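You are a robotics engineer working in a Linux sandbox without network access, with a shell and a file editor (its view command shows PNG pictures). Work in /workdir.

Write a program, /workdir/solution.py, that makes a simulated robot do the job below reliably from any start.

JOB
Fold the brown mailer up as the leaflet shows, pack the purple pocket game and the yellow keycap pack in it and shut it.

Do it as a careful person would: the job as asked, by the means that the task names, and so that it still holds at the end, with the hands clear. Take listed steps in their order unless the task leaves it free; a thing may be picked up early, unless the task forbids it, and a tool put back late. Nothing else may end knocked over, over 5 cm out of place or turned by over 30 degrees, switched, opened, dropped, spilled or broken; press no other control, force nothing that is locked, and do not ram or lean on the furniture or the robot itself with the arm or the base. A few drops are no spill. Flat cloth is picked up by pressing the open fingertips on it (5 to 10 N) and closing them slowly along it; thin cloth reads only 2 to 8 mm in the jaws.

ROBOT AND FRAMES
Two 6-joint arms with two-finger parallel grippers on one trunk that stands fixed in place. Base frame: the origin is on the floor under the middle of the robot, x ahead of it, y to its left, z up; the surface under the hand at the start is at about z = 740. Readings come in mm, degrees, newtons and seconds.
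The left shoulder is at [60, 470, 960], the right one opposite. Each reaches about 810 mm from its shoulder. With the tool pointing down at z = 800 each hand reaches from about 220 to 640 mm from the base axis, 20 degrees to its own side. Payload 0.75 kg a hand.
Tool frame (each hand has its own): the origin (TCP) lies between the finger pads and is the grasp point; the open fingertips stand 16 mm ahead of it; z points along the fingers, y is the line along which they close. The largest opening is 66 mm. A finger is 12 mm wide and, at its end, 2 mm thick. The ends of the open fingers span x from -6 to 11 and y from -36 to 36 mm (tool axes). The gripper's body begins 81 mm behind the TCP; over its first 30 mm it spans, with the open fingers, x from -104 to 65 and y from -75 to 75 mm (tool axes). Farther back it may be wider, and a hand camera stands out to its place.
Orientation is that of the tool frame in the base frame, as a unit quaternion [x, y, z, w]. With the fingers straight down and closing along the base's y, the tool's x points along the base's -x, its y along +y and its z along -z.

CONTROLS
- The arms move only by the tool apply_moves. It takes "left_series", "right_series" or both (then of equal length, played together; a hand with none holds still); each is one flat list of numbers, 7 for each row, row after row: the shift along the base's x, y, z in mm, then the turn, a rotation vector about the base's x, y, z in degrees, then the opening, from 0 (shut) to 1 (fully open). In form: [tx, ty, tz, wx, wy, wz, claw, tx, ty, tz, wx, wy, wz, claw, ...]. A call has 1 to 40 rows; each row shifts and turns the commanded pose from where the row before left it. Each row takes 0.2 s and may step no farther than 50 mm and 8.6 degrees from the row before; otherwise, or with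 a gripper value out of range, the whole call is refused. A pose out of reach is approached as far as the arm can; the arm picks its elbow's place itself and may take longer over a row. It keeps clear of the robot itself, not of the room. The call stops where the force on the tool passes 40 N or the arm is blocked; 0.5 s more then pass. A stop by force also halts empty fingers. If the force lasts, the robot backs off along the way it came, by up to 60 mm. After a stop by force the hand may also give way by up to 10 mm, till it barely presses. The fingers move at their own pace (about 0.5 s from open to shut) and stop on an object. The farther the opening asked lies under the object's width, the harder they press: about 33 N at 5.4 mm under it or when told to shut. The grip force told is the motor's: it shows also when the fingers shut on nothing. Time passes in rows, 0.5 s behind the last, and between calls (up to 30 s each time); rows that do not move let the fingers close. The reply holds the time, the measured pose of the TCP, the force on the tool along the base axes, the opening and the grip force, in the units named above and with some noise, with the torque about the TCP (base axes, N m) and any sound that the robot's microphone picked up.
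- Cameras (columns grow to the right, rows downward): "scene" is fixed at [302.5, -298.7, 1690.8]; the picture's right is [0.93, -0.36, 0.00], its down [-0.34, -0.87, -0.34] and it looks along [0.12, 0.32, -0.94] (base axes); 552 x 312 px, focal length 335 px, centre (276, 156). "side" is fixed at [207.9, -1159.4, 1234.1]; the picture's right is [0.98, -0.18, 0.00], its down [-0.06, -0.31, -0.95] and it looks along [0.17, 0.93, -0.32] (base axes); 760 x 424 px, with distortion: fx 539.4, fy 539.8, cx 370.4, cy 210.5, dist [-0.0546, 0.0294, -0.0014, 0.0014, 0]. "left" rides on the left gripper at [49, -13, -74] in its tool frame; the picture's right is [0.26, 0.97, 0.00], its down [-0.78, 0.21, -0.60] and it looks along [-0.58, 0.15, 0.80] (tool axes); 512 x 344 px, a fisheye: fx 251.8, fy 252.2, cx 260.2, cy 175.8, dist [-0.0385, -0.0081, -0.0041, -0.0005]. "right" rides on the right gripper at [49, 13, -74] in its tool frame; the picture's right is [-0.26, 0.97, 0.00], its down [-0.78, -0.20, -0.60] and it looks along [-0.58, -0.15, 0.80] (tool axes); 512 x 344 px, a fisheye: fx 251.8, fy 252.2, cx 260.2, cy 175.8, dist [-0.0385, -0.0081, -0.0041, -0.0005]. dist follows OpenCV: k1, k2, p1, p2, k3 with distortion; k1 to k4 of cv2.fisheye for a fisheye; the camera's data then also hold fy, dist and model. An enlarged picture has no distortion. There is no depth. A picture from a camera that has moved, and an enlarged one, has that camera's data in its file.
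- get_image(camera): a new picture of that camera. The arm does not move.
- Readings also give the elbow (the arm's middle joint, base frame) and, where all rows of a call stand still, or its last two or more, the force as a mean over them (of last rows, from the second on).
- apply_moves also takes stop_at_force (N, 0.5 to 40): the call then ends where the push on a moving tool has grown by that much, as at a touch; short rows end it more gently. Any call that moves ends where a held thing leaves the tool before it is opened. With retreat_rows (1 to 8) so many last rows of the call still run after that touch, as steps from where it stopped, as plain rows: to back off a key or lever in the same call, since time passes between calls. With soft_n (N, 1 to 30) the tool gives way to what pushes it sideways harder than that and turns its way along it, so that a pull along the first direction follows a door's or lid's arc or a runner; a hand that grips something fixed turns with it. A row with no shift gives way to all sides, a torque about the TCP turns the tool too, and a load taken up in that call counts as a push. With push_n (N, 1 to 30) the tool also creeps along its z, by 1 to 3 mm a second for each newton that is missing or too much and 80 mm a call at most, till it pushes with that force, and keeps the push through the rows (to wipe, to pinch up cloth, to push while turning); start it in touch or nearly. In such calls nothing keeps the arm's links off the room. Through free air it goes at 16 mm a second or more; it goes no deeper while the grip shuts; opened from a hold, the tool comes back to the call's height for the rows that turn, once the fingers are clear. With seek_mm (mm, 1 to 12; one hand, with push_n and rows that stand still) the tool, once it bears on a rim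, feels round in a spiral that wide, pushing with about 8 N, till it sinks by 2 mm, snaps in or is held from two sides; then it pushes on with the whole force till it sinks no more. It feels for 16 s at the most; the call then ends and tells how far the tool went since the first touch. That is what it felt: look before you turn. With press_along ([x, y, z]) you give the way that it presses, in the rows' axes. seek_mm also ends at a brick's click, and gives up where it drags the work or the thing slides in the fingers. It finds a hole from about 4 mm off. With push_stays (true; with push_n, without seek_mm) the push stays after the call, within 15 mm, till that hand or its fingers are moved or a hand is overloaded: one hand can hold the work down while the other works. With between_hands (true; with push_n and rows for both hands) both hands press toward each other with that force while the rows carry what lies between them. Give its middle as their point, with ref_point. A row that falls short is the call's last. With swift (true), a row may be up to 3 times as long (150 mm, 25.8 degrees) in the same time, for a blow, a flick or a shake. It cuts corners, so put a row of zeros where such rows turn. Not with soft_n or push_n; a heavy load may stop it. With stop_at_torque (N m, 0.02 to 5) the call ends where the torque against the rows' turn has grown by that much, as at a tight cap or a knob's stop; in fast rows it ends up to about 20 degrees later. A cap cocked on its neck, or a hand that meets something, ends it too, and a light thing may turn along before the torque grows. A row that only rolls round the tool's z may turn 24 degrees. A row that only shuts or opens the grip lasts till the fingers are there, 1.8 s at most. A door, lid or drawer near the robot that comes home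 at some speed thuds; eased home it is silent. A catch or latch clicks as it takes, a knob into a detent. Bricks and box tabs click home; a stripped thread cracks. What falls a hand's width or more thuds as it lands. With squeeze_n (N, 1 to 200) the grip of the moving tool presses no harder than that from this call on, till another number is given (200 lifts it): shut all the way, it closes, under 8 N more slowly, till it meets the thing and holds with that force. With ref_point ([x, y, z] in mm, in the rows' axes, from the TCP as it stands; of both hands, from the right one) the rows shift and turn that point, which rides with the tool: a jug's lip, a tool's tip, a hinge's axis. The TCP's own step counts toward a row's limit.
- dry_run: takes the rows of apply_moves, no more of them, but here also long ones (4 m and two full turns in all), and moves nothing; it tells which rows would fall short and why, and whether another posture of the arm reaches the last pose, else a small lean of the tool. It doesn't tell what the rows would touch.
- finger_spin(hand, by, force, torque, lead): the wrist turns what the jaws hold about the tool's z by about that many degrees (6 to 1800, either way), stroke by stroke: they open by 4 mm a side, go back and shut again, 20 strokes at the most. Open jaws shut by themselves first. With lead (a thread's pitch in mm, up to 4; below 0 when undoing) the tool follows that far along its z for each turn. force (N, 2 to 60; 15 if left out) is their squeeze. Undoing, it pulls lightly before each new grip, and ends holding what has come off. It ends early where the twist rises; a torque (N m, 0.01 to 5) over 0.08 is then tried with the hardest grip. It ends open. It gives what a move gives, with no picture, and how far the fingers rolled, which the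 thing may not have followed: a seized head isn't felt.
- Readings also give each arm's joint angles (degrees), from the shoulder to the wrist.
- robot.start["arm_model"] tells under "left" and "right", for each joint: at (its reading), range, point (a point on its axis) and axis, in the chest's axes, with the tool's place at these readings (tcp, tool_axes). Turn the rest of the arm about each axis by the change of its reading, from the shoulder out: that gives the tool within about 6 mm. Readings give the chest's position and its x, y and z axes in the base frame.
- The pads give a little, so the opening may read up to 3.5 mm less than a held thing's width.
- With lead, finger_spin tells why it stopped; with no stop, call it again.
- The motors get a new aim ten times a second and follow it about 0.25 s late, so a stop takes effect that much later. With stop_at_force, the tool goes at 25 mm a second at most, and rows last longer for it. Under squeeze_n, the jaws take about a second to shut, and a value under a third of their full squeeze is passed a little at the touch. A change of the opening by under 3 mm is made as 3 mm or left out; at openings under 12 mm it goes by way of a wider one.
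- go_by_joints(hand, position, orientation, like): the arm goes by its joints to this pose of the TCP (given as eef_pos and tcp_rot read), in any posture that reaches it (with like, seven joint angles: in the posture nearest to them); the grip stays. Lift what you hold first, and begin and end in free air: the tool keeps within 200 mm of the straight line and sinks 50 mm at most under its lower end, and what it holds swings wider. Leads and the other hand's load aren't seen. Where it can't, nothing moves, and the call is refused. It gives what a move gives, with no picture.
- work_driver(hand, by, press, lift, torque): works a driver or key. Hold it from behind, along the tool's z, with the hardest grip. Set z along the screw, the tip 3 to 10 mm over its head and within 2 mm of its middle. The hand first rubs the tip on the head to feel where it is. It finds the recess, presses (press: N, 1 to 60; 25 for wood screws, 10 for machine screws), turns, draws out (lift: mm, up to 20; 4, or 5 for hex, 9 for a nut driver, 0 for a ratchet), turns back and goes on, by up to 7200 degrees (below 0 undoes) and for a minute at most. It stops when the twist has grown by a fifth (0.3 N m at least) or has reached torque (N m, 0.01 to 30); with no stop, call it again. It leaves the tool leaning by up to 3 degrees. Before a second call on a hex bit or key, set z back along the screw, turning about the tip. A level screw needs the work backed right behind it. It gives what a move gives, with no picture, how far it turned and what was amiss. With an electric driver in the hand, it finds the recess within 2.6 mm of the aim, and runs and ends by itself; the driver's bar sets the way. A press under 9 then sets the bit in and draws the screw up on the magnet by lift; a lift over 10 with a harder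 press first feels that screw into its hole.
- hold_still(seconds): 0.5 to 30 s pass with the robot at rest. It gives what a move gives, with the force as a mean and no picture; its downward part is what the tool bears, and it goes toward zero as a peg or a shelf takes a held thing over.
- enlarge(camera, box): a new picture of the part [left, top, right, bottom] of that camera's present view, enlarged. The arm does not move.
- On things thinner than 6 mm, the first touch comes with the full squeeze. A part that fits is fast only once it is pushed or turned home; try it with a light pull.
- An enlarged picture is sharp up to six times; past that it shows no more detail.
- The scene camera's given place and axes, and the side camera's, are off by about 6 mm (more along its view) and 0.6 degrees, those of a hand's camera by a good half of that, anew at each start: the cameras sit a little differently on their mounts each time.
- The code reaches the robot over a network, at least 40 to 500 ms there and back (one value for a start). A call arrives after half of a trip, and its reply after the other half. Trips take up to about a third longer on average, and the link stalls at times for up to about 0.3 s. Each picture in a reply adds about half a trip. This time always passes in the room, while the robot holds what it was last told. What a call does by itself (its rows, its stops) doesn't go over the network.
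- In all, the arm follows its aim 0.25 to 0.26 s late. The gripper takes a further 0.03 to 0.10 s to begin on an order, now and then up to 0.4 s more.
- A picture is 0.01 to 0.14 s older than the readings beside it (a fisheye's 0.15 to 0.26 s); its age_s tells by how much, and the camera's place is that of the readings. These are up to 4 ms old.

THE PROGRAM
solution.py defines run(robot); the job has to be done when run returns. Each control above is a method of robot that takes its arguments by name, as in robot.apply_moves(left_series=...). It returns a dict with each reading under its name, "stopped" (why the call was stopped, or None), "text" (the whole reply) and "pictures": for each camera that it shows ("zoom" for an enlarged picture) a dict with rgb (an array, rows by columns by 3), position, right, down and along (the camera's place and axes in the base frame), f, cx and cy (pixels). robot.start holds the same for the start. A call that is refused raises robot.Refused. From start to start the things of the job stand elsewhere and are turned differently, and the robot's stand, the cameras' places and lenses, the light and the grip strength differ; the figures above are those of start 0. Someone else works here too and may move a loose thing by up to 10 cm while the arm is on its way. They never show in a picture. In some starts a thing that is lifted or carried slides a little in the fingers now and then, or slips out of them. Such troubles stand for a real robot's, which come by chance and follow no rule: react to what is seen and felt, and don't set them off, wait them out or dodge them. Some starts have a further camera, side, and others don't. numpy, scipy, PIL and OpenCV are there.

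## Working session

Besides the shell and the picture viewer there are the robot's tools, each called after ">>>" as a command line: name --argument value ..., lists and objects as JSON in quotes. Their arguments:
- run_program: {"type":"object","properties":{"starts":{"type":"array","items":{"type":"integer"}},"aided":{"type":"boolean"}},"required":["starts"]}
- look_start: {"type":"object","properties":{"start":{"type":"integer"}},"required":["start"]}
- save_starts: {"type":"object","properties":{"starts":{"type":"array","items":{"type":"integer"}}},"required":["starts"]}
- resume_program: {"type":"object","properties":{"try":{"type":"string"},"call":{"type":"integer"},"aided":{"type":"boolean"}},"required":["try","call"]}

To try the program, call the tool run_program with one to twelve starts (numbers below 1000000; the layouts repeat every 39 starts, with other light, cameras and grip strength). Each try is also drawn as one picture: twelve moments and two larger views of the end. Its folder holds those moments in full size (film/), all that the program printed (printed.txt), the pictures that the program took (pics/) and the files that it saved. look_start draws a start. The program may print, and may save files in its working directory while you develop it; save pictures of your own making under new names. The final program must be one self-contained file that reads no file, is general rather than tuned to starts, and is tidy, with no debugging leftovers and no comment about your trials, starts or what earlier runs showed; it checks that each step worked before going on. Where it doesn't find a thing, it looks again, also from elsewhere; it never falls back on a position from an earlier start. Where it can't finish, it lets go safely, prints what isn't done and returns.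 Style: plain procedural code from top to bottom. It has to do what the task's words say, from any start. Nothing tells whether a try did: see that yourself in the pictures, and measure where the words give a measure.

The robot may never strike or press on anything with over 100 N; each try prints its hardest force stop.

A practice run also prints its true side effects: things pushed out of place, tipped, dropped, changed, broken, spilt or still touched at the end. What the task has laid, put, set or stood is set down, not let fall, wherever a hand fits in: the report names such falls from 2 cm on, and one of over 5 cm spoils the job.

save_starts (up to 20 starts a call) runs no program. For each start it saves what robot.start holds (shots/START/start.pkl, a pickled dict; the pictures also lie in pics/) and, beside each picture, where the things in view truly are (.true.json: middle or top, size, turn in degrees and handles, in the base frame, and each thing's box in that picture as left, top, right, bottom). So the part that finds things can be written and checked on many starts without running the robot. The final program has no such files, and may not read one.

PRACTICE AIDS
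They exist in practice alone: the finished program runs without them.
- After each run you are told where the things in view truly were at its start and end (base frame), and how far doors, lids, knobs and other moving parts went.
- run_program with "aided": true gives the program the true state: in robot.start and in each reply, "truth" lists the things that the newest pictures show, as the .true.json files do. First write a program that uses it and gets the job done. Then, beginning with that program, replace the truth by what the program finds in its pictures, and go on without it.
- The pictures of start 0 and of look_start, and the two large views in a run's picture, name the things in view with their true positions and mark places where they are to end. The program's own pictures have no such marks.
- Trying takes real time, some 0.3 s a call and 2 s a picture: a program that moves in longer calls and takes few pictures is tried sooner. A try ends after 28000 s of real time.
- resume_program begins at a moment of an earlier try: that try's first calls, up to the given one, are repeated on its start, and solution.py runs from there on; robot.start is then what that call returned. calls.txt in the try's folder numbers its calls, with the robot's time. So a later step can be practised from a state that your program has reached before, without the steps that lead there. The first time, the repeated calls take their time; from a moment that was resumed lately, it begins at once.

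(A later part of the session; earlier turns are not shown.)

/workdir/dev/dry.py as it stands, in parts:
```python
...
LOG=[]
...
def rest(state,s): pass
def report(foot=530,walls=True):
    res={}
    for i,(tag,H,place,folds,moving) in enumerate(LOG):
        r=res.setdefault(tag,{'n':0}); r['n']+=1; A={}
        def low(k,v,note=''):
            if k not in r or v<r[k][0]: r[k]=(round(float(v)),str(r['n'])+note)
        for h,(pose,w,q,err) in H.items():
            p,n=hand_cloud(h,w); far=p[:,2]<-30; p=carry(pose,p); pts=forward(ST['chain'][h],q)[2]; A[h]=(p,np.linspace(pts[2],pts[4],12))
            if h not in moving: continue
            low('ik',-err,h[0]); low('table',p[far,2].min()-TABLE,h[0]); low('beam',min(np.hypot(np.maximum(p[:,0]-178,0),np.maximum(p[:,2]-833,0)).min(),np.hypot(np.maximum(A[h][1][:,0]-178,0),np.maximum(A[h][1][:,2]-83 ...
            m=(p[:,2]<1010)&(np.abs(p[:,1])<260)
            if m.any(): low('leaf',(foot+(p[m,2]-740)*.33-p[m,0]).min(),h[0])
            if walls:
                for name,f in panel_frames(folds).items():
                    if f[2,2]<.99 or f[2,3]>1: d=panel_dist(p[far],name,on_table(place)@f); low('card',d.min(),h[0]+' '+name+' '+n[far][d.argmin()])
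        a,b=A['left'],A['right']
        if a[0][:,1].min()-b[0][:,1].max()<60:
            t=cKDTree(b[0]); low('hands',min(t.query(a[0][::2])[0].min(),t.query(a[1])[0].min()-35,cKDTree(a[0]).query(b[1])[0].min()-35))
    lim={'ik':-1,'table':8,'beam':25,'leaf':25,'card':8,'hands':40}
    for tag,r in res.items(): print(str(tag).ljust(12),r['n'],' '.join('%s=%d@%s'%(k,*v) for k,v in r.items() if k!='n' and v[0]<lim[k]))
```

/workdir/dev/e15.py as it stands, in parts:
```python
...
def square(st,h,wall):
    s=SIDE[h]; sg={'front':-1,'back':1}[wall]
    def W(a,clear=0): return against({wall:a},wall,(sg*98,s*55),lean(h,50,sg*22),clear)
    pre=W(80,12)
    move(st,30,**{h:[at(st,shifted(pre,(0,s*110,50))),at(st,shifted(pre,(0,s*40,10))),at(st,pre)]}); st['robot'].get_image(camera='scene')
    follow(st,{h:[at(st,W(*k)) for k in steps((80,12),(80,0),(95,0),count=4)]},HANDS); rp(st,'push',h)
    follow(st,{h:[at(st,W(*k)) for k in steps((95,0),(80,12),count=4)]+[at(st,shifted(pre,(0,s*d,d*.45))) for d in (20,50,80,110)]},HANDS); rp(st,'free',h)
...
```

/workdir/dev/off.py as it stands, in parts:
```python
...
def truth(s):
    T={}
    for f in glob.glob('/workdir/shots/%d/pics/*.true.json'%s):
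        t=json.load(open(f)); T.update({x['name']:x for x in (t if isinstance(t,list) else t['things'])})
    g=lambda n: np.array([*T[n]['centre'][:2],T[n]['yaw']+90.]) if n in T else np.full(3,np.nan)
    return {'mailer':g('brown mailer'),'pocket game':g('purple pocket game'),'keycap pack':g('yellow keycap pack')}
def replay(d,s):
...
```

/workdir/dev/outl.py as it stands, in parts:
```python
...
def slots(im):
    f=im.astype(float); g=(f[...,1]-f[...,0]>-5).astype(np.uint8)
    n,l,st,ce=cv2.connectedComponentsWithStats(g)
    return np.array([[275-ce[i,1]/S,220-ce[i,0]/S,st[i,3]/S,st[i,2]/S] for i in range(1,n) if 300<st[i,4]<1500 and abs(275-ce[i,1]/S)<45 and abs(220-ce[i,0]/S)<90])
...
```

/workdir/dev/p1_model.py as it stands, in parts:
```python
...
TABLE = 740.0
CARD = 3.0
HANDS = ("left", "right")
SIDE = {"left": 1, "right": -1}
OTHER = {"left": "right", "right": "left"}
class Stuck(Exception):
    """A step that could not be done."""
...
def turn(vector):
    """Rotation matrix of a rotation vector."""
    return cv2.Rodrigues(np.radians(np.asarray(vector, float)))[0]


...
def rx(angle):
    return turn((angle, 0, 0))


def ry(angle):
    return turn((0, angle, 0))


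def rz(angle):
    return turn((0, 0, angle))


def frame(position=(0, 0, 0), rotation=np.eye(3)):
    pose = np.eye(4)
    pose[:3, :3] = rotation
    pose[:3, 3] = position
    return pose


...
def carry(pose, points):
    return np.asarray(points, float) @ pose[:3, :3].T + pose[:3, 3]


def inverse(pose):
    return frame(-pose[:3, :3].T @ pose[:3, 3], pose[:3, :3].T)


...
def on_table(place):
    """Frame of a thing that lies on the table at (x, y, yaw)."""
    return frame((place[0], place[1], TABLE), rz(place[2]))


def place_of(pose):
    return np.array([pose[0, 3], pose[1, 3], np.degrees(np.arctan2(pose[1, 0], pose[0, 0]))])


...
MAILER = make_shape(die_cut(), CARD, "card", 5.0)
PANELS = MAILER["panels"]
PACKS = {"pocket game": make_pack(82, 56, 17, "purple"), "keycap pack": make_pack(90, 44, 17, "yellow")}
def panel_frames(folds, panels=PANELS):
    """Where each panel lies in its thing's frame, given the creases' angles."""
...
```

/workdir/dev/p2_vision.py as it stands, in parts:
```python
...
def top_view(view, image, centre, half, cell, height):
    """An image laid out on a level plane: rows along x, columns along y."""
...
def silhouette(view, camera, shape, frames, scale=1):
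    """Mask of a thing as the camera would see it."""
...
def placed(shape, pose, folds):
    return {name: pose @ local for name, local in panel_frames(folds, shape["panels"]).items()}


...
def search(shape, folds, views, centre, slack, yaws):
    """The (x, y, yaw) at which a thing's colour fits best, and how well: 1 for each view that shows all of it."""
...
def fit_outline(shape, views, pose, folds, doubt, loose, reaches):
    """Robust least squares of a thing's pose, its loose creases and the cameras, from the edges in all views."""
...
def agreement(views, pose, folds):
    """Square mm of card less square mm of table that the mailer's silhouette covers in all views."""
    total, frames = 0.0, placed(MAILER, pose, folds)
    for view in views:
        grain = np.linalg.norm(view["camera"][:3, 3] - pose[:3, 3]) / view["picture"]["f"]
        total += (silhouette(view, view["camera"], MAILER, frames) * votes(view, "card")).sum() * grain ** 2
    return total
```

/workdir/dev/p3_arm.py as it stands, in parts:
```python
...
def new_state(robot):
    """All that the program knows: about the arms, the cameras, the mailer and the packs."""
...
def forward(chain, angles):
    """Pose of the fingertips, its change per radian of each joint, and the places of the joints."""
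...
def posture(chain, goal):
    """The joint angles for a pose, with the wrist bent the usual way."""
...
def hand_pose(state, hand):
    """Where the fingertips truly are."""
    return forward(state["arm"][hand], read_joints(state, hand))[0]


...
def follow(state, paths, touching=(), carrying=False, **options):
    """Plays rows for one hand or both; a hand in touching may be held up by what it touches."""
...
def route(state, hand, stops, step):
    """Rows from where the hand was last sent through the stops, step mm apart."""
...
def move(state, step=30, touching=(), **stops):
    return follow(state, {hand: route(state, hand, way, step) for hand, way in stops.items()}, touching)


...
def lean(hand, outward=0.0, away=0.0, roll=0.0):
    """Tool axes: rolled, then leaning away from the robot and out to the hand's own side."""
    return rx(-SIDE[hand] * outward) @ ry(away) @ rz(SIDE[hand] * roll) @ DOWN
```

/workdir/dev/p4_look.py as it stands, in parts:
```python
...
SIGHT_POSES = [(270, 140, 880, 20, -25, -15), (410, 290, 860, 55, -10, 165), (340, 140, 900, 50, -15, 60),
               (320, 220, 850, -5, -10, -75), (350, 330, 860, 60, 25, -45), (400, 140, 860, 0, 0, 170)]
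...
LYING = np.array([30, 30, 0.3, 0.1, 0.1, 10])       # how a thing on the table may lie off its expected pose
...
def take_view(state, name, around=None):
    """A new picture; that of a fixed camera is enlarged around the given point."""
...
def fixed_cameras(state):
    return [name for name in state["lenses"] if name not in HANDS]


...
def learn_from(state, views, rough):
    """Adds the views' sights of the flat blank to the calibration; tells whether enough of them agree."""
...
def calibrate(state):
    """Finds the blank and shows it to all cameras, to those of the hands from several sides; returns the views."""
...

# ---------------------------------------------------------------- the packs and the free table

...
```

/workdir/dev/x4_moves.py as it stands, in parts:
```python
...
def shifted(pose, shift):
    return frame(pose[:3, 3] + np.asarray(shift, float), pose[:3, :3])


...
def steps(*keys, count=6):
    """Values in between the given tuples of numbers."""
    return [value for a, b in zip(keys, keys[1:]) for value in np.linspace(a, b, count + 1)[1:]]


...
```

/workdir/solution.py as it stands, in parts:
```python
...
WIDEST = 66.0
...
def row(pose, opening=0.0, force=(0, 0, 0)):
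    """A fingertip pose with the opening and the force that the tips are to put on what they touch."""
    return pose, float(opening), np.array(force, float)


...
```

```bash
cd /workdir/dev; python3 - <<'E'
s=open('p4_look.py').read()
a=s.index('# ---------------------------------------------------------------- the packs and the free table')
s=s[:a]+'''# ---------------------------------------------------------------- looking

def look(state, hands, choices=({},)):
    """Updates the mailer's place and folds; choices are the folds that the last move may have left."""
    views, place, folds = take_views(state, hands), state["place"], state["folds"]
    for _ in range(2):
        scores = [agreement(views, on_table(place), {**folds, **choice}) for choice in choices]
        choice = choices[int(np.argmax(scores))]
        found, _ = search(MAILER, {**folds, **choice}, views, place, (120, 120), place[2] + np.arange(-32, 33, 4))
        if agreement(views, on_table(found), {**folds, **choice}) <= max(scores):
            break
        place = found
    folds = {**folds, **choice}
    loose = {name: 8.0 if name in choice else 3.0 for name in folds}
    fitted = fit_outline(MAILER, views, on_table(place), folds, LYING, loose, (10, 6, 4, 3, 2, 2))
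    state["fitted"] = fitted  # DEV
    if fitted["hits"] < 60:
        raise Stuck("the mailer was lost from sight")
    state["place"], state["folds"] = place_of(fitted["pose"]), fitted["folds"]
    return views


def hidden(view, things):
    """Mask of the given (shape, place, folds) in the view, with a margin."""
    masks = [silhouette(view, view["camera"], shape, placed(shape, on_table(place), folds)) for shape, place, folds in things]
    return cv2.dilate(np.max(masks, axis=0), np.ones((5, 5))) > 0


def known_things(state, but=None):
    packs = [(PACKS[name], place, {}) for name, place in state["packs"].items() if name != but]
    return [(MAILER, state["place"], state["folds"])] + packs


def find_pack(state, name, views, near=None):
    """Updates a pack's place from the views, searching the whole work area or only near a place."""
    shape = PACKS[name]
    if shape["colour"] == "yellow":
        views = [{**view, "yellow": np.where(hidden(view, known_things(state, name)), np.float32(-0.4), view["yellow"])}
                 for view in views]
    centre, slack = (np.array([400, 0]), (220, 520)) if near is None else (near, (140, 140))
    place, score = search(shape, {}, views, centre, slack, range(0, 180, 10))
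    fitted = fit_outline(shape, views, on_table(place), {}, LYING, {}, (12, 8, 5, 3, 2, 2))
    state["dev"] = score, fitted["hits"], np.sqrt(np.diag(fitted["spread"])[[0, 1, 5]])  # DEV
    if score < 0.45 or fitted["hits"] < 30:
        return False
    state["packs"][name] = place_of(fitted["pose"])
    return True


def survey(state, views):
    """Finds the packs, the table's near edge and the spots where the table is not free."""
    for name in PACKS:
        if not find_pack(state, name, views):
            raise Stuck("the " + name + " was not found")
    clear = 0
    for view in views:
        if view["name"] in HANDS:
            shade = np.where(hidden(view, known_things(state)), -1, np.clip(np.maximum(view["yellow"], view["purple"]), -1, 1))
            clear = clear - top_view(view, shade.astype(np.float32), (450, 0), (300, 520), 4, TABLE)
    blocked = cv2.morphologyEx((clear < 0.3).astype(np.uint8), cv2.MORPH_OPEN, np.ones((3, 3)))
    state["edge"] = 150 + 4 * np.argmax(blocked.mean(axis=1) < 0.3)
    spots = np.argwhere(blocked) * 4 + (150, -520)
    state["blocked"] = spots[spots[:, 0] > state["edge"] + 20]


def room_ahead(state, y, yaw):
    """The farthest x at which the flat blank keeps clear of what stands behind it."""
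    rim = carry(on_table((0, y, yaw)), np.vstack([panel["rim"][::2] for panel in PANELS.values()]))
    far = state["blocked"][state["blocked"][:, 0] > 440]
    gaps = np.where(np.abs(far[:, 1:] - rim[:, 1]) < 12, far[:, :1] - rim[:, 0], 999)
    return gaps.min(initial=999) - 14
'''
open('p4_look.py','w').write(s)
E
cat > p5_moves.py <<'E'


# ---------------------------------------------------------------- moves in the mailer frame

# Ways to pin the mailer with two fingertips: (u, v, z), lean, opening, push inward and down, height of hovering.
HOLDS = {"middle": ((60, 40, 2), (25, 0, 90), 60, (0, 15), 30),
         "side": ((2, 134, 2), (33, 0, 90), 60, (0, 24), 25),
         "floor": ((-4, 97, 3.5), (-2.5, -8, 180), 60, (0, 22), 70),
         "rim": ((-26, 66, 62.5), (52, 0, 90), 38, (3, 24), 20),
         "edge": ((-27, 77, 62.6), (38, 0, 90), 34, (0, 27), 20)}
WEDGE = np.array([(x * (6 + 0.31 * back) + 1, y * (1.5 + 0.43 * back), -back)      # points on the shut fingers
                  for back in range(0, 44, 2) for x in (-1, 0, 1) for y in (-1, 0, 1)])


class Blocked(Exception):
    """A move that was stopped, or a grip that missed."""


def at(state, pose, opening=0.0, force=(0, 0, 0)):
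    """A row whose pose and force are given in the mailer frame."""
    mailer = on_table(state["place"])
    return row(mailer @ pose, opening, mailer[:3, :3] @ np.asarray(force, float))


def finger_at(point, rotation, opening, toward):
    """Pose that puts one fingertip on the point; the other finger lies toward the given direction."""
    side = np.sign(rotation[:, 1] @ np.asarray(toward, float))
    return frame(np.asarray(point, float) + side * rotation[:, 1] * opening / 2, rotation)


def on_panel(folds, name, point):
    """Where a point of the flat blank gets to."""
    return carry(panel_frames(folds)[name], point)


def against(folds, name, spot, rotation, clear=0.0):
    """Pose of the shut fingers that just touch a panel's outer face, with their tips over the spot."""
    panel, outline = panel_frames(folds)[name], PANELS[name]["outline"].astype(np.float32)
    local = WEDGE @ (panel[:3, :3].T @ rotation).T + (*spot, 0)
    depth = max(point[2] for point in local if cv2.pointPolygonTest(outline, tuple(point[:2]), True) > -1)
    return frame(carry(panel, (*spot, -depth - clear)), rotation)


def width(state, hand):
    return state["reply"][hand + "_width"]


def travel(state, hand, *stops, step=30):
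    if not move(state, step, **{hand: stops}):
        raise Blocked()


def work(state, hand, path, **options):
    """Plays rows in which the hand touches something."""
    if not follow(state, {hand: path}, HANDS, **options):
        raise Blocked()


def steer(state, hand, path, rows=6):
    """Follows a path against a load, making up after every few rows for how far the soft arm has given way."""
    trim = np.zeros(3)
    for first in range(0, len(path), rows):
        part = path[first:first + rows]
        work(state, hand, [(shifted(pose, trim), opening, force) for pose, opening, force in part])
        trim = np.clip(trim + 0.7 * (part[-1][0] - hand_pose(state, hand))[:3, 3], -12, 12)


def stand_by(state, *hands):
    """Takes hands out to their sides, where their cameras see the mailer."""
    poses = {hand: frame((335, SIDE[hand] * 260, TABLE + 170), lean(hand, 15, 0, -75)) for hand in hands}
    move(state, **{hand: [row(pose, WIDEST)] for hand, pose in poses.items()})


def back_off(state, hand):
    """Opens the jaws a little and draws the fingers out along their length, then up."""
    pose, opening = hand_pose(state, hand), min(width(state, hand) + 14, WIDEST)
    drawn = [pose @ frame((0, 0, -back)) for back in (0, 0, 0, 6, 20, 45, 70)]
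    path = drawn + [shifted(drawn[-1], (0, 0, up)) for up in (25, 50)]
    follow(state, {hand: [row(pose, opening) for pose in path]}, HANDS, squeeze_n=200)


def press_down(state, hand, pose, opening, force):
    """Sets the fingertips down from above the pose and presses there."""
    path = route(state, hand, [at(state, shifted(pose, (0, 0, 8)), opening)], 8)
    path += [at(state, shifted(pose, (0, 0, up)), opening) for up in (5, 2.5, 0)]
    work(state, hand, path + [at(state, pose, opening, np.array(force) * part) for part in (0.3, 0.65, 1)])


def hold_pose(hand, kind):
    (u, v, z), angles, opening, (inward, down), _ = HOLDS[kind]
    return frame((u, SIDE[hand] * v, z), lean(hand, *angles)), opening, (0, -SIDE[hand] * inward, -down)


def release(state):
    """Lifts the hand that holds the mailer, if one does, and takes it aside."""
    if state.get("holder"):
        (hand, kind), state["holder"] = state["holder"], None
        pose, opening, _ = state["last"][hand] or row(hand_pose(state, hand), width(state, hand))
        rises = [(0, 0, up * (HOLDS[kind][4] + 15)) for up in (0, 0.1, 0.3, 0.6, 1)]
        path = [shifted(pose, rise) for rise in rises + [(0, SIDE[hand] * out, rises[-1][2] + out / 2) for out in (30, 60)]]
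        follow(state, {hand: [row(pose, opening) for pose in path]}, HANDS)
        stand_by(state, hand)


def hold(state, hand, kind):
    """Pins the mailer with this hand, unless it still does so."""
    if state.get("holder") == (hand, kind) and state["last"][hand]:
        return
    release(state)
    pose, opening, force = hold_pose(hand, kind)
    hover = shifted(pose, (0, 0, HOLDS[kind][4]))
    for _ in range(3):
        before = state["place"]
        travel(state, hand, at(state, shifted(hover, (0, SIDE[hand] * 50, 60)), opening), at(state, hover, opening))
        look(state, [OTHER[hand]])
        if np.abs(state["place"] - before).max() < 8:
            break
        back_off(state, hand)
    state["holder"] = (hand, kind)
    press_down(state, hand, pose, opening, force)
    look(state, [OTHER[hand]])


def slide(state, goal, also=None):
    """Slides the mailer to the goal under the holder's fingertips; the other hand may ride along in a pose."""
    hand, start = state["holder"][0], state["place"]
    grip, opening, force = hold_pose(*state["holder"])
    grip = inverse(on_table(start)) @ state["last"][hand][0]
    reach = np.linalg.norm(goal[:2] - start[:2]) + 2.5 * abs(goal[2] - start[2])
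    paths = {hand: [at(state, grip, opening, (0, 0, -8))]}
    for place in steps(start, goal, count=int(reach / 7) + 2):
        if not state["folds"].get("back"):
            place[0] = min(place[0], room_ahead(state, *place[1:]))
        state["place"] = place
        pose = on_table(place) @ grip
        way = pose[:3, 3] - paths[hand][-1][0][:3, 3]
        paths[hand].append(row(pose, opening, 3.5 * way / (np.linalg.norm(way) + 1e-6) + (0, 0, -8)))
        if also is not None:
            paths.setdefault(OTHER[hand], []).append(at(state, also))
    paths[hand] += [at(state, grip, opening, np.array(force) * part) for part in (0.4, 0.7, 1)]
    if not follow(state, paths, HANDS):
        raise Blocked()


def bring_to(state, hand, kind, goal):
    """Slides the mailer until it lies near the goal."""
    for _ in range(4):
        if (np.abs(state["place"] - goal) < (9, 14, 4)).all():
            return
        try:
            hold(state, hand, kind)
            slide(state, goal)
        except Blocked:
            release(state)
        look(state, [OTHER[hand]])
        renew_hold(state)
    if (np.abs(state["place"] - goal) > (25, 30, 10)).any():
        raise Stuck("the mailer could not be slid into place")


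def renew_hold(state):
    """Lets go if the holder's fingertips have crept from their spot."""
    if state.get("holder"):
        miss = (inverse(on_table(state["place"])) @ hand_pose(state, state["holder"][0]) - hold_pose(*state["holder"])[0])
        if np.linalg.norm(miss[:2, 3]) > 7:
            release(state)


def do_step(state, hand, kind, action, wanted, choices):
    """Acts with one hand while the other holds, and looks; again if a crease is not within its wanted range."""
    for _ in range(4):
        try:
            hold(state, OTHER[hand], kind)
            action(state, hand, next(iter(wanted)))
        except Blocked:
            back_off(state, hand)
        stand_by(state, hand)
        look(state, [hand], choices)
        if all(low <= state["folds"][name] <= high for name, (low, high) in wanted.items()):
            return
    raise Stuck("the " + next(iter(wanted)) + " panel would not fold")


def angles_of(name, *angles):
    return [{name: angle} for angle in angles]
E
cat > p6_folds.py <<'E'


# ---------------------------------------------------------------- raising a flat panel

def hook_pose(name, spot, rotation, angle, opening):
    """The inner finger stands on the spot; the hand is turned about it like the panel."""
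    panel = PANELS[name]
    return finger_at((*spot, CARD - 1), turn(panel["axis"] * angle) @ rotation, opening, panel["outward"])


def hook(state, hand, name):
    """Creases a flat panel a little: one fingertip pins the card by the crease, the other lifts the free edge."""
    s, outward, gap = SIDE[hand], PANELS[name]["outward"], 6
    edge, angles = {"wing": ((171, s * 119.5), (0, -15, 0)), "front": ((-109.5, s * 45), (10, 0, -90)),
                    "inner": ((0, s * 201.7), (0, -3, 180))}[name.split()[-1]]
    spot, rotation = np.array(edge) + outward[:2] * (gap - WIDEST), lean(hand, *angles)
    flat = hook_pose(name, spot, rotation, -2.6, WIDEST)
    travel(state, hand, *[at(state, shifted(flat, (0, s * out, up)), WIDEST) for out, up in ((20, 110), (0, 30))])
    press_down(state, hand, flat, WIDEST, (0, 0, -18))
    work(state, hand, [at(state, shifted(flat, -outward * gap / 2 * part), 15, (0, 0, -18))
                       for part in (0, 0.3, 0.6, 1, 1)], squeeze_n=9)
    if width(state, hand) < 40:
        raise Blocked()
    poses = [hook_pose(name, spot, rotation, angle, width(state, hand)) for angle in steps(-2.6, 29, count=11)]
    work(state, hand, [at(state, pose, 15, (0, 0, -15)) for pose in poses])
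    rest(state, 4)
    path = [at(state, poses[-1], WIDEST, (0, 0, -8))] * 3
    path += [at(state, shifted(poses[-1], (0, 0, up)), WIDEST) for up in (0, 6, 20, 45, 75, 105)]
    work(state, hand, path, squeeze_n=200)


# ---------------------------------------------------------------- the back and front walls

def wing_grip(hand, back, wing, reach):
    """Jaws astride the hand's own lid wing, with the tips that far from its crease."""
    grip = frame((178, SIDE[hand] * (72.3 + reach), CARD / 2), rz(-SIDE[hand] * 24) @ lean(hand, 90) @ rz(180))
    return panel_frames({"back": back, hand + " wing": wing})[hand + " wing"] @ grip


def swing_back(state, hand, name):
    """Takes the lid by its raised wing, swings it up with the back wall, and on over the base."""
    def grip(back, wing, reach=22, opening=0):
        return at(state, wing_grip(hand, back, wing, reach), opening)

    travel(state, hand, at(state, frame((150, SIDE[hand] * 130, 120), lean(hand, 10, 0, 60)), 50),
           at(state, shifted(wing_grip(hand, 0, 43, 70), (0, 0, 30)), 50), grip(0, 43, 62, 50), step=20)
    work(state, hand, [grip(0, 43, *key) for key in steps((62, 50), (48, 56), (31, 46), (22, 16), count=4)])
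    work(state, hand, [grip(0, 43)] * 4, squeeze_n=20)
    if width(state, hand) < 1:
        raise Blocked()
    work(state, hand, [grip(*key) for key in steps((0, 43), (30, 30), (60, 10), (90, 0))])
    if width(state, hand) < 1:
        raise Blocked()
    state["folds"].update({"back": 85, "lid": 5})
    slide(state, state["work place"] + (8, 0, 0), wing_grip(hand, 90, 0, 22))
    look(state, ())
    work(state, hand, [grip(*key) for key in steps((90, 0), (110, 0), (130, 0), (148, -3))])
    rest(state, 4)
    work(state, hand, [grip(*key) for key in steps((148, -3), (88, -6), count=10)])
    work(state, hand, [grip(88, 0, reach, 40) for reach in (22, 22, 22, 35, 50, 70, 90, 120)], squeeze_n=200)
    state["folds"].update({"lid": 0, hand + " wing": 4})


OVERBEND = [(146, 8), (152, 14), (156, 19), (159, 23)]      # angle aimed at and force that set a wall upright


def press_back(state, hand, name):
    """Pushes the back wall far over with the fingertips, so that it springs back to upright."""
    def push(angle, clear=0, force=0):
        rotation = lean(hand, np.interp(angle, (90, 140), (52, 30)), np.interp(angle, (90, 140), (22, 6)))
        return at(state, against({"back": angle}, "back", (102, s * 58), rotation, clear), 0, (0, 0, -force))

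    s, now = SIDE[hand], state["folds"]["back"]
    travel(state, hand, row(shifted(push(now, 14)[0], (0, s * 110, 50))), push(now, 14))
    path = [push(*key) for key in steps((now, 14), (now, 0), count=3) + steps((now, 0), (115, 0), (138, 0))]
    work(state, hand, path + [push(angle, 0, force) for angle, force in OVERBEND for _ in range(2)])
    rest(state, 4)
    keys = steps((159, 0, 23), (140, 0, 0), count=3) + steps((140, 0, 0), (110, 0, 0), (88, 10, 0), count=5)
    path = [push(*key) for key in keys]
    work(state, hand, path + [row(shifted(path[-1][0], (0, s * out, 0.4 * out))) for out in (20, 50, 80, 110)])
    state["folds"].update({side + " back ear": -12 for side in HANDS})


def press_front(state, hand, name):
    """Gets one finger under the front wall's raised edge and pushes the wall far over, near the holding hand."""
    def by_edge(angle, depth, out=0, up=0):
        point = on_panel({"front": angle}, "front", (-109.5, v, 0)) + rotation[:, 2] * depth + (-out, 0, up)
        return at(state, finger_at(point, rotation, 50, (1, 0, 0)), 50)

    def by_face(radius, angle, opening, force=0):
        point = on_panel({"front": angle}, "front", (-52.5 - radius, v, 0))
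        return at(state, finger_at(point, rotation, opening, (1, 0, 0)), opening, (0, 0, -force))

    rotation, v, now = lean(hand, 25, -15, -90), -SIDE[hand] * 50, min(state["folds"]["front"], 70)
    travel(state, hand, by_edge(now, 7, 8, 90), by_edge(now, 7, 8, 30), by_edge(now, 8, 8))
    keys = steps((now, 8, 8), (now, 8, 0), count=2) + steps((now, 8, 0), (max(now, 45), 7, 0), (72, 13, 0), count=8)
    path = [by_edge(*key) for key in keys]
    path += [by_face(*key) for key in steps((44, 75, 50), (46, 120, 30), (50, 140, 24), count=7)]
    work(state, hand, path + [by_face(50, angle, 24, force) for angle, force in OVERBEND for _ in range(2)])
    rest(state, 4)
    keys = steps((50, 159, 24, 23), (48, 141, 28, 0), count=3) + steps((48, 141, 28), (46, 110, 40), (50, 80, 50), count=5)
    path = [by_face(*key) for key in keys]
    work(state, hand, path + [row(shifted(path[-1][0], (0, 0, up)), 50) for up in (15, 35, 60)])
    state["folds"].update({side + " front ear": -8 for side in HANDS})


# ---------------------------------------------------------------- ears and wings

def astride(hand, sign, inner, outer, v, z, tilt=66, trail=0):
    """Jaws from the side about the front (-1) or back (1) wall; the tips stand inner and outer mm inside it."""
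    yaw = 7 + 0.4 * trail if sign < 0 else -0.6 * trail
    rotation = rz(SIDE[hand] * yaw) @ lean(hand, tilt, 0, -90)
    return finger_at((sign * (52.5 - inner), SIDE[hand] * v, z), rotation, inner - outer, (sign, 0, 0)), inner - outer


def fold_in(state, hand, name):
    """Sweeps an ear or a wing inward and pinches it against its wall, so that it springs back to square."""
    def key(inner, outer, v, z, *more):
        return at(state, *astride(hand, sign, inner + slant * z, outer + slant * z, crease + v, z, *more))

    sign = -1 if "front" in name else 1
    if "ear" in name:
        crease, slant, first, radii, heights, tilts = 81.5, 0, -30, (41, 33), (17, 38), (50, 66)
    else:
        crease, slant, first, radii, heights, tilts = 73.8, -0.035, -10, (28, 33), (91, 108), (60, 66)
    arc = []
    for angle in range(first, 91, 10):
        radius, z, tilt, trail, opening = (np.interp(angle, (35, 90), ends)
                                           for ends in (radii, heights, tilts, (15, 0), (20, 48)))
        inner = radius * np.sin(np.radians(angle))
        arc.append((inner, inner - opening, radius * np.cos(np.radians(angle)), z, tilt, trail))
    (inner, outer, _, low, *slope), high = arc[0], heights[1]
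    inner, outer = min(inner - 1.5, -14), min(outer - 1.5, -34)
    travel(state, hand, key(inner, outer, 100, low + 40, *slope), key(inner, outer, radii[0] + 8, low + 3, *slope))
    pinch = steps(arc[-1][:3], (31, -14, -11.5), (25, -6, -21.5), (19, -1.5, -28.5), (12.3, -1.5, -29.5), count=3)
    work(state, hand, [key(*values) for values in arc] + [key(*values, high) for values in pinch])
    rest(state, 4)
    loosen = steps(pinch[-1], (26, -1.5, -25.5), (33, -1.5, -9.5), (33, -1.5, 2.5), (30, -4, 28.5), count=3)
    path = [key(*values, high) for values in loosen]
    work(state, hand, path + [key(30, -4, 60, high + 12), key(30, -4, 92, high + 30)])


# ---------------------------------------------------------------- the double side walls

CARRY_KEYS = [(0, 1, 15, 0, 48), (3, 5, 21, 0, 50), (15, 9, 24, 0, 54), (35, 14, 28, 10, 56), (60, 23, 32, 45, 52),
              (80, 31, 36, 60, 45), (88, 40, 38, 56, 32)]                # outer, top, inner, opening, tilt
ROLL_KEYS = [(48, 40, 40, 24), (68, 40, 37, 15), (88, 40, 37, 7), (94, 50, 44, 2), (85, 80, 42, 2), (72, 108, 42, 2)]


def side_pose(hand, upper, opening, tilt):
    """The upper, later inner, fingertip stands at (v, z) of the hand's own side."""
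    s = SIDE[hand]
    rotation = lean(hand, tilt, np.interp(tilt, (8, 18, 30), (-30, -20, -8)))
    point = (np.interp(tilt, (2, 7), (5, -1)), s * upper[0], upper[1])
    return finger_at(point, rotation, opening, rx(-s * tilt) @ (0, s, 0)), opening


def inner_spot(outer, top, inner, along):
    """(v, z) of a point on the inner wall's outer face, that far from its crease."""
    return on_panel({"left outer": outer, "left top": top, "left inner": inner}, "left inner", (0, 147.1 + along, 0))[1:]


def carry_pose(hand, outer, top, inner, opening, tilt):
    """The upper finger bears the inner wall's free edge, and further on its face."""
    slope = np.radians(max(outer + top + inner, 113 - tilt))
    tip = inner_spot(outer, top, inner, 54.6) - 12 * np.array([np.cos(slope), np.sin(slope)])
    return side_pose(hand, tip, opening, tilt)


def roll_pose(hand, top, inner, along, tilt):
    """One fingertip backs the outer wall, the other bears on the inner wall."""
    upper = inner_spot(90, top, inner, along)
    return side_pose(hand, upper, (84.7 - upper[0]) / np.cos(np.radians(tilt)), tilt)


def roll_side(state, hand, name):
    """Raises the outer wall, rolls its top and the inner wall over the ears, and presses the tabs into their slots."""
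    travel(state, hand, at(state, *side_pose(hand, (215, 70), 0, 46)), at(state, *side_pose(hand, (212, 12), 0, 46)))
    poses = [side_pose(hand, key[:2], 0, key[2]) for key in steps((212, 12, 46), (207, 5, 47), (196, 4, 48), count=3)]
    poses += [carry_pose(hand, *key) for key in steps(*CARRY_KEYS[:4], count=4) + steps(*CARRY_KEYS[3:], count=5)]
    work(state, hand, [at(state, *pose) for pose in poses])
    keys = [ROLL_KEYS[0]] + steps(*ROLL_KEYS[:4], count=4) + steps(*ROLL_KEYS[3:], count=5)
    shut = roll_pose(hand, *ROLL_KEYS[-1])[0]
    work(state, hand, [at(state, *roll_pose(hand, *key)) for key in keys] + [at(state, shut)] * 3)
    for force in (14, 22, 28):
        if state["reply"].get("heard") and width(state, hand) < 11.5:
            break
        work(state, hand, [at(state, shifted(shut, (0, 0, -3)), 0, (0, 0, -force * part)) for part in (0.6, 0.8, 1, 1)])
    path = [at(state, shut)] + [at(state, shifted(shut, (0, 0, up)), 24) for up in (0, 0, 8, 25, 45, 65, 85)]
    work(state, hand, path)


def side_choices(hand):
    names = [hand + " " + name for name in ("outer", "top", "inner")]
    return [dict(zip(names, angles)) for angles in
            ((90, 81, 98), (0, 1, 13), (20, 5, 15), (40, 15, 20), (55, 35, 30), (60, 55, 55), (80, 60, 60))]


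# ---------------------------------------------------------------- the lid

def flap_grip(hand, back, flap, reach):
    """Jaws astride the tuck flap from the hand's own side, with the tips that far inside its edge."""
    grip = frame((240, SIDE[hand] * 67.2, CARD / 2), rz(-SIDE[hand] * 30) @ lean(hand, 90) @ rz(180))
    return panel_frames({"back": back, "flap": flap})["flap"] @ grip @ frame((0, 0, reach))


def fold_flap(state, hand, name):
    def grip(flap, reach=17, opening=0):
        return at(state, flap_grip(hand, upright, flap, reach), opening)

    upright, now = state["folds"]["back"] + state["folds"]["lid"], state["folds"].get("flap", 0)
    travel(state, hand, grip(now, -70, 30), grip(now, -15, 30))
    work(state, hand, [grip(now, reach, 30) for reach in (-5, 5, 12, 17)] + [grip(now)] * 4, squeeze_n=10)
    if width(state, hand) < 1:
        raise Blocked()
    work(state, hand, [grip(flap) for flap in steps(now, 122, count=20)])
    rest(state, 4)
    work(state, hand, [grip(flap) for flap in steps(122, 72, count=8)])
    work(state, hand, [grip(72, reach, 26) for reach in (17, 17, 10, 0, -15, -40, -70)], squeeze_n=200)


CORNER_KEYS = [(0, 66, 35, -8, 13, 30), (14, 78, 35, 8, 7, 28), (25, 80, 35, 15, 0, 26), (45, 92, 35, 20, 0, 18),
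               (54, 114, 34, 20, 0, 12), (66, 114, 32, 20, 0, 12), (76, 104, 20, 20, 0, 12)]


def corner_pose(hand, lid, flap, ahead, behind, clear, tilt):
    """One fingertip on the lid behind the flap's crease, the other ahead of it on the flap; and their joint force."""
    frames = panel_frames({"back": 89, "lid": lid, "flap": flap})
    rear = carry(frames["lid"], (211.2 - behind, -SIDE[hand] * 12, -clear))
    front = carry(frames["flap"], (211.2 + ahead, -SIDE[hand] * 12, 0))
    chord = rear - front
    pitch = ry(np.degrees(np.arctan2(-chord[2], chord[0])))
    on_flap = max(flap - 66, 0) / ahead
    on_lid = (6.0 * (11 + 0.41 * lid) - on_flap * (101.7 * np.cos(np.radians(flap)) + ahead)) / (101.7 - behind)
    force = on_flap * frames["flap"][:3, 2] + max(on_lid, 0) * frames["lid"][:3, 2]
    middle = (rear + front) / 2 + pitch[:, 2] * 6 * np.sin(np.radians(tilt))
    return frame(middle, pitch @ lean(hand, tilt, 0, -90)), np.linalg.norm(chord), force


def shut_lid(state, hand, name):
    """Brings the lid down with its flap bent in behind the front wall, and presses it home."""
    def on_lid(lid, pitch, force):
        point = on_panel({"back": 89, "lid": lid}, "lid", (191.2, -SIDE[hand] * 12, -1.5))
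        return at(state, finger_at(point, ry(pitch) @ lean(hand, 14, 0, -90), 26, (-1, 0, 0)), 26, (0, 0, -force))

    pose, opening, _ = corner_pose(hand, *CORNER_KEYS[0])
    travel(state, hand, *[at(state, shifted(pose, shift), opening) for shift in ((0, SIDE[hand] * 150, 30), (0, 0, 18))])
    travel(state, hand, at(state, shifted(pose, (0, 0, 4)), opening), step=10)
    steer(state, hand, [at(state, *corner_pose(hand, *key)) for key in steps(*CORNER_KEYS)])
    release(state)
    steer(state, hand, [on_lid(*key) for key in steps((76, -35, 3), (82, 0, 3), (90, 8, 4), count=5)], 5)
    work(state, hand, [on_lid(91, 8, force) for force in (6, 6, 6, 9, 9, 9)])
    rest(state, 4)
    top = on_lid(91, 8, 0)[0]
    work(state, hand, [row(shifted(top, (0, SIDE[hand] * up / 3, up)), 26) for up in (0, 8, 25, 50, 80)])
E
cat > p7_job.py <<'E'


# ---------------------------------------------------------------- the packs

def pack_grip(hand):
    """The hand in a pack's frame; it leans so as to keep its camera off the raised lid."""
    return frame((0, 0, 5), lean(hand, 0, -14, 180))


def grip_place(state, hand, place):
    """Of the two ways round to take a pack, the one that the wrist reaches best and that clears the robot's stand."""
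    def cost(turned):
        pose = on_table(turned) @ pack_grip(hand)
        angles = posture(state["arm"][hand], pose)
        miss = np.abs(forward(state["arm"][hand], angles)[0] - pose)[:3, :3].max()
        return abs(angles[5] + 60) + 1000 * miss + 20 * max(215 - carry(pose, (-130, 0, -130))[0], 0)

    return min((place + (0, 0, half) for half in (0, 180)), key=cost)


def pick(state, name):
    """Takes a pack off the table by its long sides; returns the hand."""
    for _ in range(5):
        place = state["packs"][name]
        hand = "left" if place[1] > 0 else "right"
        grip = on_table(grip_place(state, hand, place)) @ pack_grip(hand)
        try:
            travel(state, hand, row(shifted(grip, (0, 0, 130)), WIDEST), row(shifted(grip, (0, 0, 60)), WIDEST))
            views = [take_view(state, hand)] + [take_view(state, camera, grip[:3, 3]) for camera in fixed_cameras(state)]
            if not find_pack(state, name, views, place):
                look_for(state, hand, name)
                continue
            if np.linalg.norm((state["packs"][name] - place)[:2]) > 15:
                continue
            grip = min((on_table(state["packs"][name] + (0, 0, half)) @ pack_grip(hand) for half in (0, 180)),
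                       key=lambda pose: np.abs(pose - grip)[:3, :3].max())
            travel(state, hand, row(shifted(grip, (0, 0, 30)), WIDEST), row(grip, WIDEST), step=8)
            work(state, hand, [row(grip)] * 4, squeeze_n=20)
            work(state, hand, [row(shifted(grip, (0, 0, up))) for up in (3, 9, 16)])
            if holds_pack(state, hand, name):
                return hand
        except Blocked:
            pass
        back_off(state, hand)
    raise Stuck("the " + name + " could not be picked up")


def holds_pack(state, hand, name):
    return -5 < width(state, hand) - PACKS[name]["width"] < 3


def look_for(state, hand, name):
    """Looks for a pack all over the table, from several poses."""
    views = []
    for x, y, z, *angles in SIGHT_POSES[1::3]:
        move(state, **{hand: [row(frame((x, SIDE[hand] * y, z + 80), lean(hand, *angles)), WIDEST)]})
        views.append(take_view(state, hand))
    stand_by(state, hand)
    views += [take_view(state, camera) for camera in state["lenses"]]
    if not find_pack(state, name, views):
        raise Stuck("the " + name + " was not found")


def carry_pack(state, hand, name, poses, step):
    """Carries a pack through poses of its own frame; tells whether it is still held."""
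    path = route(state, hand, [row(pose @ pack_grip(hand)) for pose in poses], step)
    return follow(state, {hand: path}, HANDS, carrying=True) and holds_pack(state, hand, name)


def let_go(state, hand, name, rises):
    pose, opening = state["last"][hand][0], min(PACKS[name]["width"] + 10, WIDEST)
    follow(state, {hand: [row(shifted(pose, (0, 0, up)), opening) for up in (1, 1, 1) + rises]}, HANDS, squeeze_n=200)


def set_aside(state, name):
    """Moves a pack out of the way of the folding, if it lies in it."""
    for _ in range(4):
        if abs(state["packs"][name][1]) > 375:
            return
        hand = pick(state, name)
        spots = [np.array([x, SIDE[hand] * 425.0, 0]) for x in (380, 340, 420, 460)]
        spot = min(spots, key=lambda place: (np.abs(state["blocked"] - place[:2]) < (70, 55)).all(axis=1).sum())
        above = shifted(on_table(spot), (0, 0, 16))
        if carry_pack(state, hand, name, [above], 20) and carry_pack(state, hand, name, [shifted(above, (0, 0, -17))], 5):
            let_go(state, hand, name, (8, 25, 50, 80))
            state["packs"][name] = spot
            stand_by(state, hand)
        else:
            back_off(state, hand)
            look_for(state, hand, name)
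    raise Stuck("the " + name + " could not be moved aside")


def pack_in(state, name, u, z):
    """Lays a pack in the box, that far behind its middle and that high."""
    for _ in range(4):
        hand = pick(state, name)
        look(state, [OTHER[hand]])
        box, lifted = on_table(state["place"]), shifted(state["last"][hand][0], (0, 0, 10)) @ inverse(pack_grip(hand))
        way = [lifted] + [box @ frame((0, SIDE[hand] * v, up)) for v, up in ((260, 26), (150, 76), (0, 76))]
        down = [box @ frame(point) for point in ((0, 0, z + 4), (u, 0, z + 2), (u, 0, z - 1))]
        if carry_pack(state, hand, name, way, 25) and carry_pack(state, hand, name, down, 8):
            let_go(state, hand, name, (8, 20, 45, 75, 95))
            del state["packs"][name]
            move(state, **{hand: [at(state, frame((-30, SIDE[hand] * 200, 115)) @ pack_grip(hand), WIDEST)]})
            stand_by(state, hand)
            return
        back_off(state, hand)
        look_for(state, hand, name)
    raise Stuck("the " + name + " could not be packed")


# ---------------------------------------------------------------- the job

def lay_out(state):
    """Slides the blank square to the robot, clear of the leaflet; returns the hand that has room to raise the lid."""
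    def flat_place(hand):
        y = SIDE[hand] * 65.0
        return np.array([min(max(300, state["edge"] + 65), room_ahead(state, y, 0)), y, 0])

    hand = max(HANDS, key=lambda side: flat_place(side)[0] + 0.02 * SIDE[side] * state["place"][1])
    state["work place"] = np.array([np.clip(state["edge"] + 120, 380, 400), 0.0, 0.0])
    bring_to(state, OTHER[hand], "middle", flat_place(hand))
    release(state)
    views = take_views(state, HANDS)
    move(state, **{side: [row(frame((330, SIDE[side] * 170, 850), lean(side, 25, -10, 0)), WIDEST)] for side in HANDS})
    learn_from(state, views + [take_view(state, side) for side in HANDS], False)
    stand_by(state, *HANDS)
    return hand


def fold_walls(state, hand):
    wing = hand + " wing"
    do_step(state, hand, "side", hook, {wing: (7, 40)}, angles_of(wing, 0, 14))
    do_step(state, hand, "side", swing_back, {"back": (60, 100)}, angles_of("back", 0, 15, 30, 45, 60, 78))
    renew_hold(state)
    bring_to(state, OTHER[hand], "side", state["work place"])
    do_step(state, hand, "side", press_back, {"back": (84, 100)}, angles_of("back", 78, 87))
    do_step(state, hand, "side", hook, {"front": (7, 40)}, angles_of("front", 0, 13))
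    do_step(state, hand, "side", press_front, {"front": (83, 100)}, angles_of("front", 13, 30, 50, 70, 86))


def fold_ears(state, hand):
    for ear in (hand + " front ear", hand + " back ear"):
        do_step(state, hand, "side", fold_in, {ear: (75, 110)}, angles_of(ear, 92, -10, 20, 50))


def fold_side(state, hand):
    inner = hand + " inner"
    do_step(state, hand, "floor", hook, {inner: (7, 40)}, angles_of(inner, 0, 13))
    do_step(state, hand, "floor", roll_side, {hand + " outer": (84, 96), inner: (75, 115)}, side_choices(hand))


def fold_lid(state):
    do_step(state, "left", "rim", fold_flap, {"flap": (55, 90)}, angles_of("flap", 68, 0, 20, 45))
    for hand in HANDS:
        wing = hand + " wing"
        do_step(state, hand, "rim", fold_in, {wing: (75, 110)}, angles_of(wing, 87, 0, 25, 50))


def close(state):
    choices = [{"lid": 91, "flap": 88}] + [{"lid": lid, "flap": 70} for lid in (0, 20, 40, 55, 70, 82)]
    do_step(state, "right", "edge", shut_lid, {"lid": (86, 100), "flap": (80, 100)}, choices)


def run(robot):
    state = new_state(robot)
    try:
        survey(state, calibrate(state))
        stand_by(state, *HANDS)
        for name in PACKS:
            set_aside(state, name)
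        first = lay_out(state)
        fold_walls(state, first)
        for hand in (first, OTHER[first]):
            fold_ears(state, hand)
        for hand in (OTHER[first], first):
            fold_side(state, hand)
        release(state)
        pack_in(state, "pocket game", 3, 3)
        pack_in(state, "keycap pack", 6, 20)
        fold_lid(state)
        close(state)
    except Stuck as trouble:
        print("Not done:", trouble)
        release(state)
E
cat > t.py <<'E'
exec(open('/workdir/dev/dry.py').read())
import sys
X=float(sys.argv[1]); foot=float(sys.argv[2]); first=sys.argv[3]
st=new_state(_R); st.update(place=np.array([250,100*SIDE[first],-30.*SIDE[first]]),edge=150,blocked=np.array([(foot,y) for y in range(-200,200,4)]),fake_w=55)
st['packs']={'pocket game':np.array([270,310,10.]),'keycap pack':np.array([263,-246,60.])}
def look(state,hands,choices=({},)):
    if len(choices)>1:
        for c in choices:
            if all(lo<=c.get(n,state['folds'].get(n,0))<=hi for n,(lo,hi) in W.items()): state['folds'].update(c)
take_views=lambda *a:[]; take_view=lambda *a:None; learn_from=lambda *a:True; find_pack=lambda *a:True; holds_pack=lambda *a:True
def tagged(name):
    f=globals()[name]
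    def g(state,*a,**k):
        old=state.get('tag'); state['tag']='%02d %s %s'%(len({l[0] for l in LOG}),name,' '.join(x for x in a if isinstance(x,str))); r=f(state,*a,**k); state['tag']=old; return r
    globals()[name]=g
ds=do_step
def do_step(state,hand,kind,action,wanted,choices):
    global W; W=wanted; ds(state,hand,kind,action,wanted,choices)
for n in 'stand_by release hold slide hook swing_back press_back press_front fold_in roll_side fold_flap shut_lid pick set_aside pack_in'.split(): tagged(n)
move(st,**{h:[row(frame((400,SIDE[h]*140,860),lean(h,0,0,170)),66)] for h in HANDS}); stand_by(st,*HANDS)
for n in PACKS: set_aside(st,n)
first=lay_out(st); print(first,st['place']); st['work place'][0]=X
fold_walls(st,first)
for h in (first,OTHER[first]): fold_ears(st,h)
for h in (OTHER[first],first): fold_side(st,h)
release(st); pack_in(st,'pocket game',3,3); pack_in(st,'keycap pack',6,20); fold_lid(st); close(st)
print(len(LOG)); report(foot)
E
sed -i "s/    for tag,r in res.items(): print(/    for tag,r in res.items():\n      if any(k!='n' and v[0]<lim[k] for k,v in r.items()): print(/" dry.py
time python3 t.py 380 525 right
```

```text
right [249.3 -65.    0. ]Traceback (most recent call last):
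  File "/workdir/dev/t.py", line 26, in <module>
    release(st); pack_in(st,'pocket game',3,3); pack_in(st,'keycap pack',6,20); fold_lid(st); close(st)
                                                                                ~~~~~~~~^^^^
  File "<string>", line 155, in fold_lid
  File "/workdir/dev/t.py", line 18, in do_step
    global W; W=wanted; ds(state,hand,kind,action,wanted,choices)
                        ~~^^^^^^^^^^^^^^^^^^^^^^^^^^^^^^^^^^^^^^^
  File "<string>", line 174, in do_step
  File "/workdir/dev/t.py", line 14, in g
    old=state.get('tag'); state['tag']='%02d %s %s'%(len({l[0] for l in LOG}),name,' '.join(x for x in a if isinstance(x,str))); r=f(state,*a,**k); state['tag']=old; return r
                                                                                                                                   ~^^^^^^^^^^^^^^
  File "<string>", line 211, in fold_flap
KeyError: 'lid'

real	0m4.435s
user	0m4.335s
sys	0m0.150s
```

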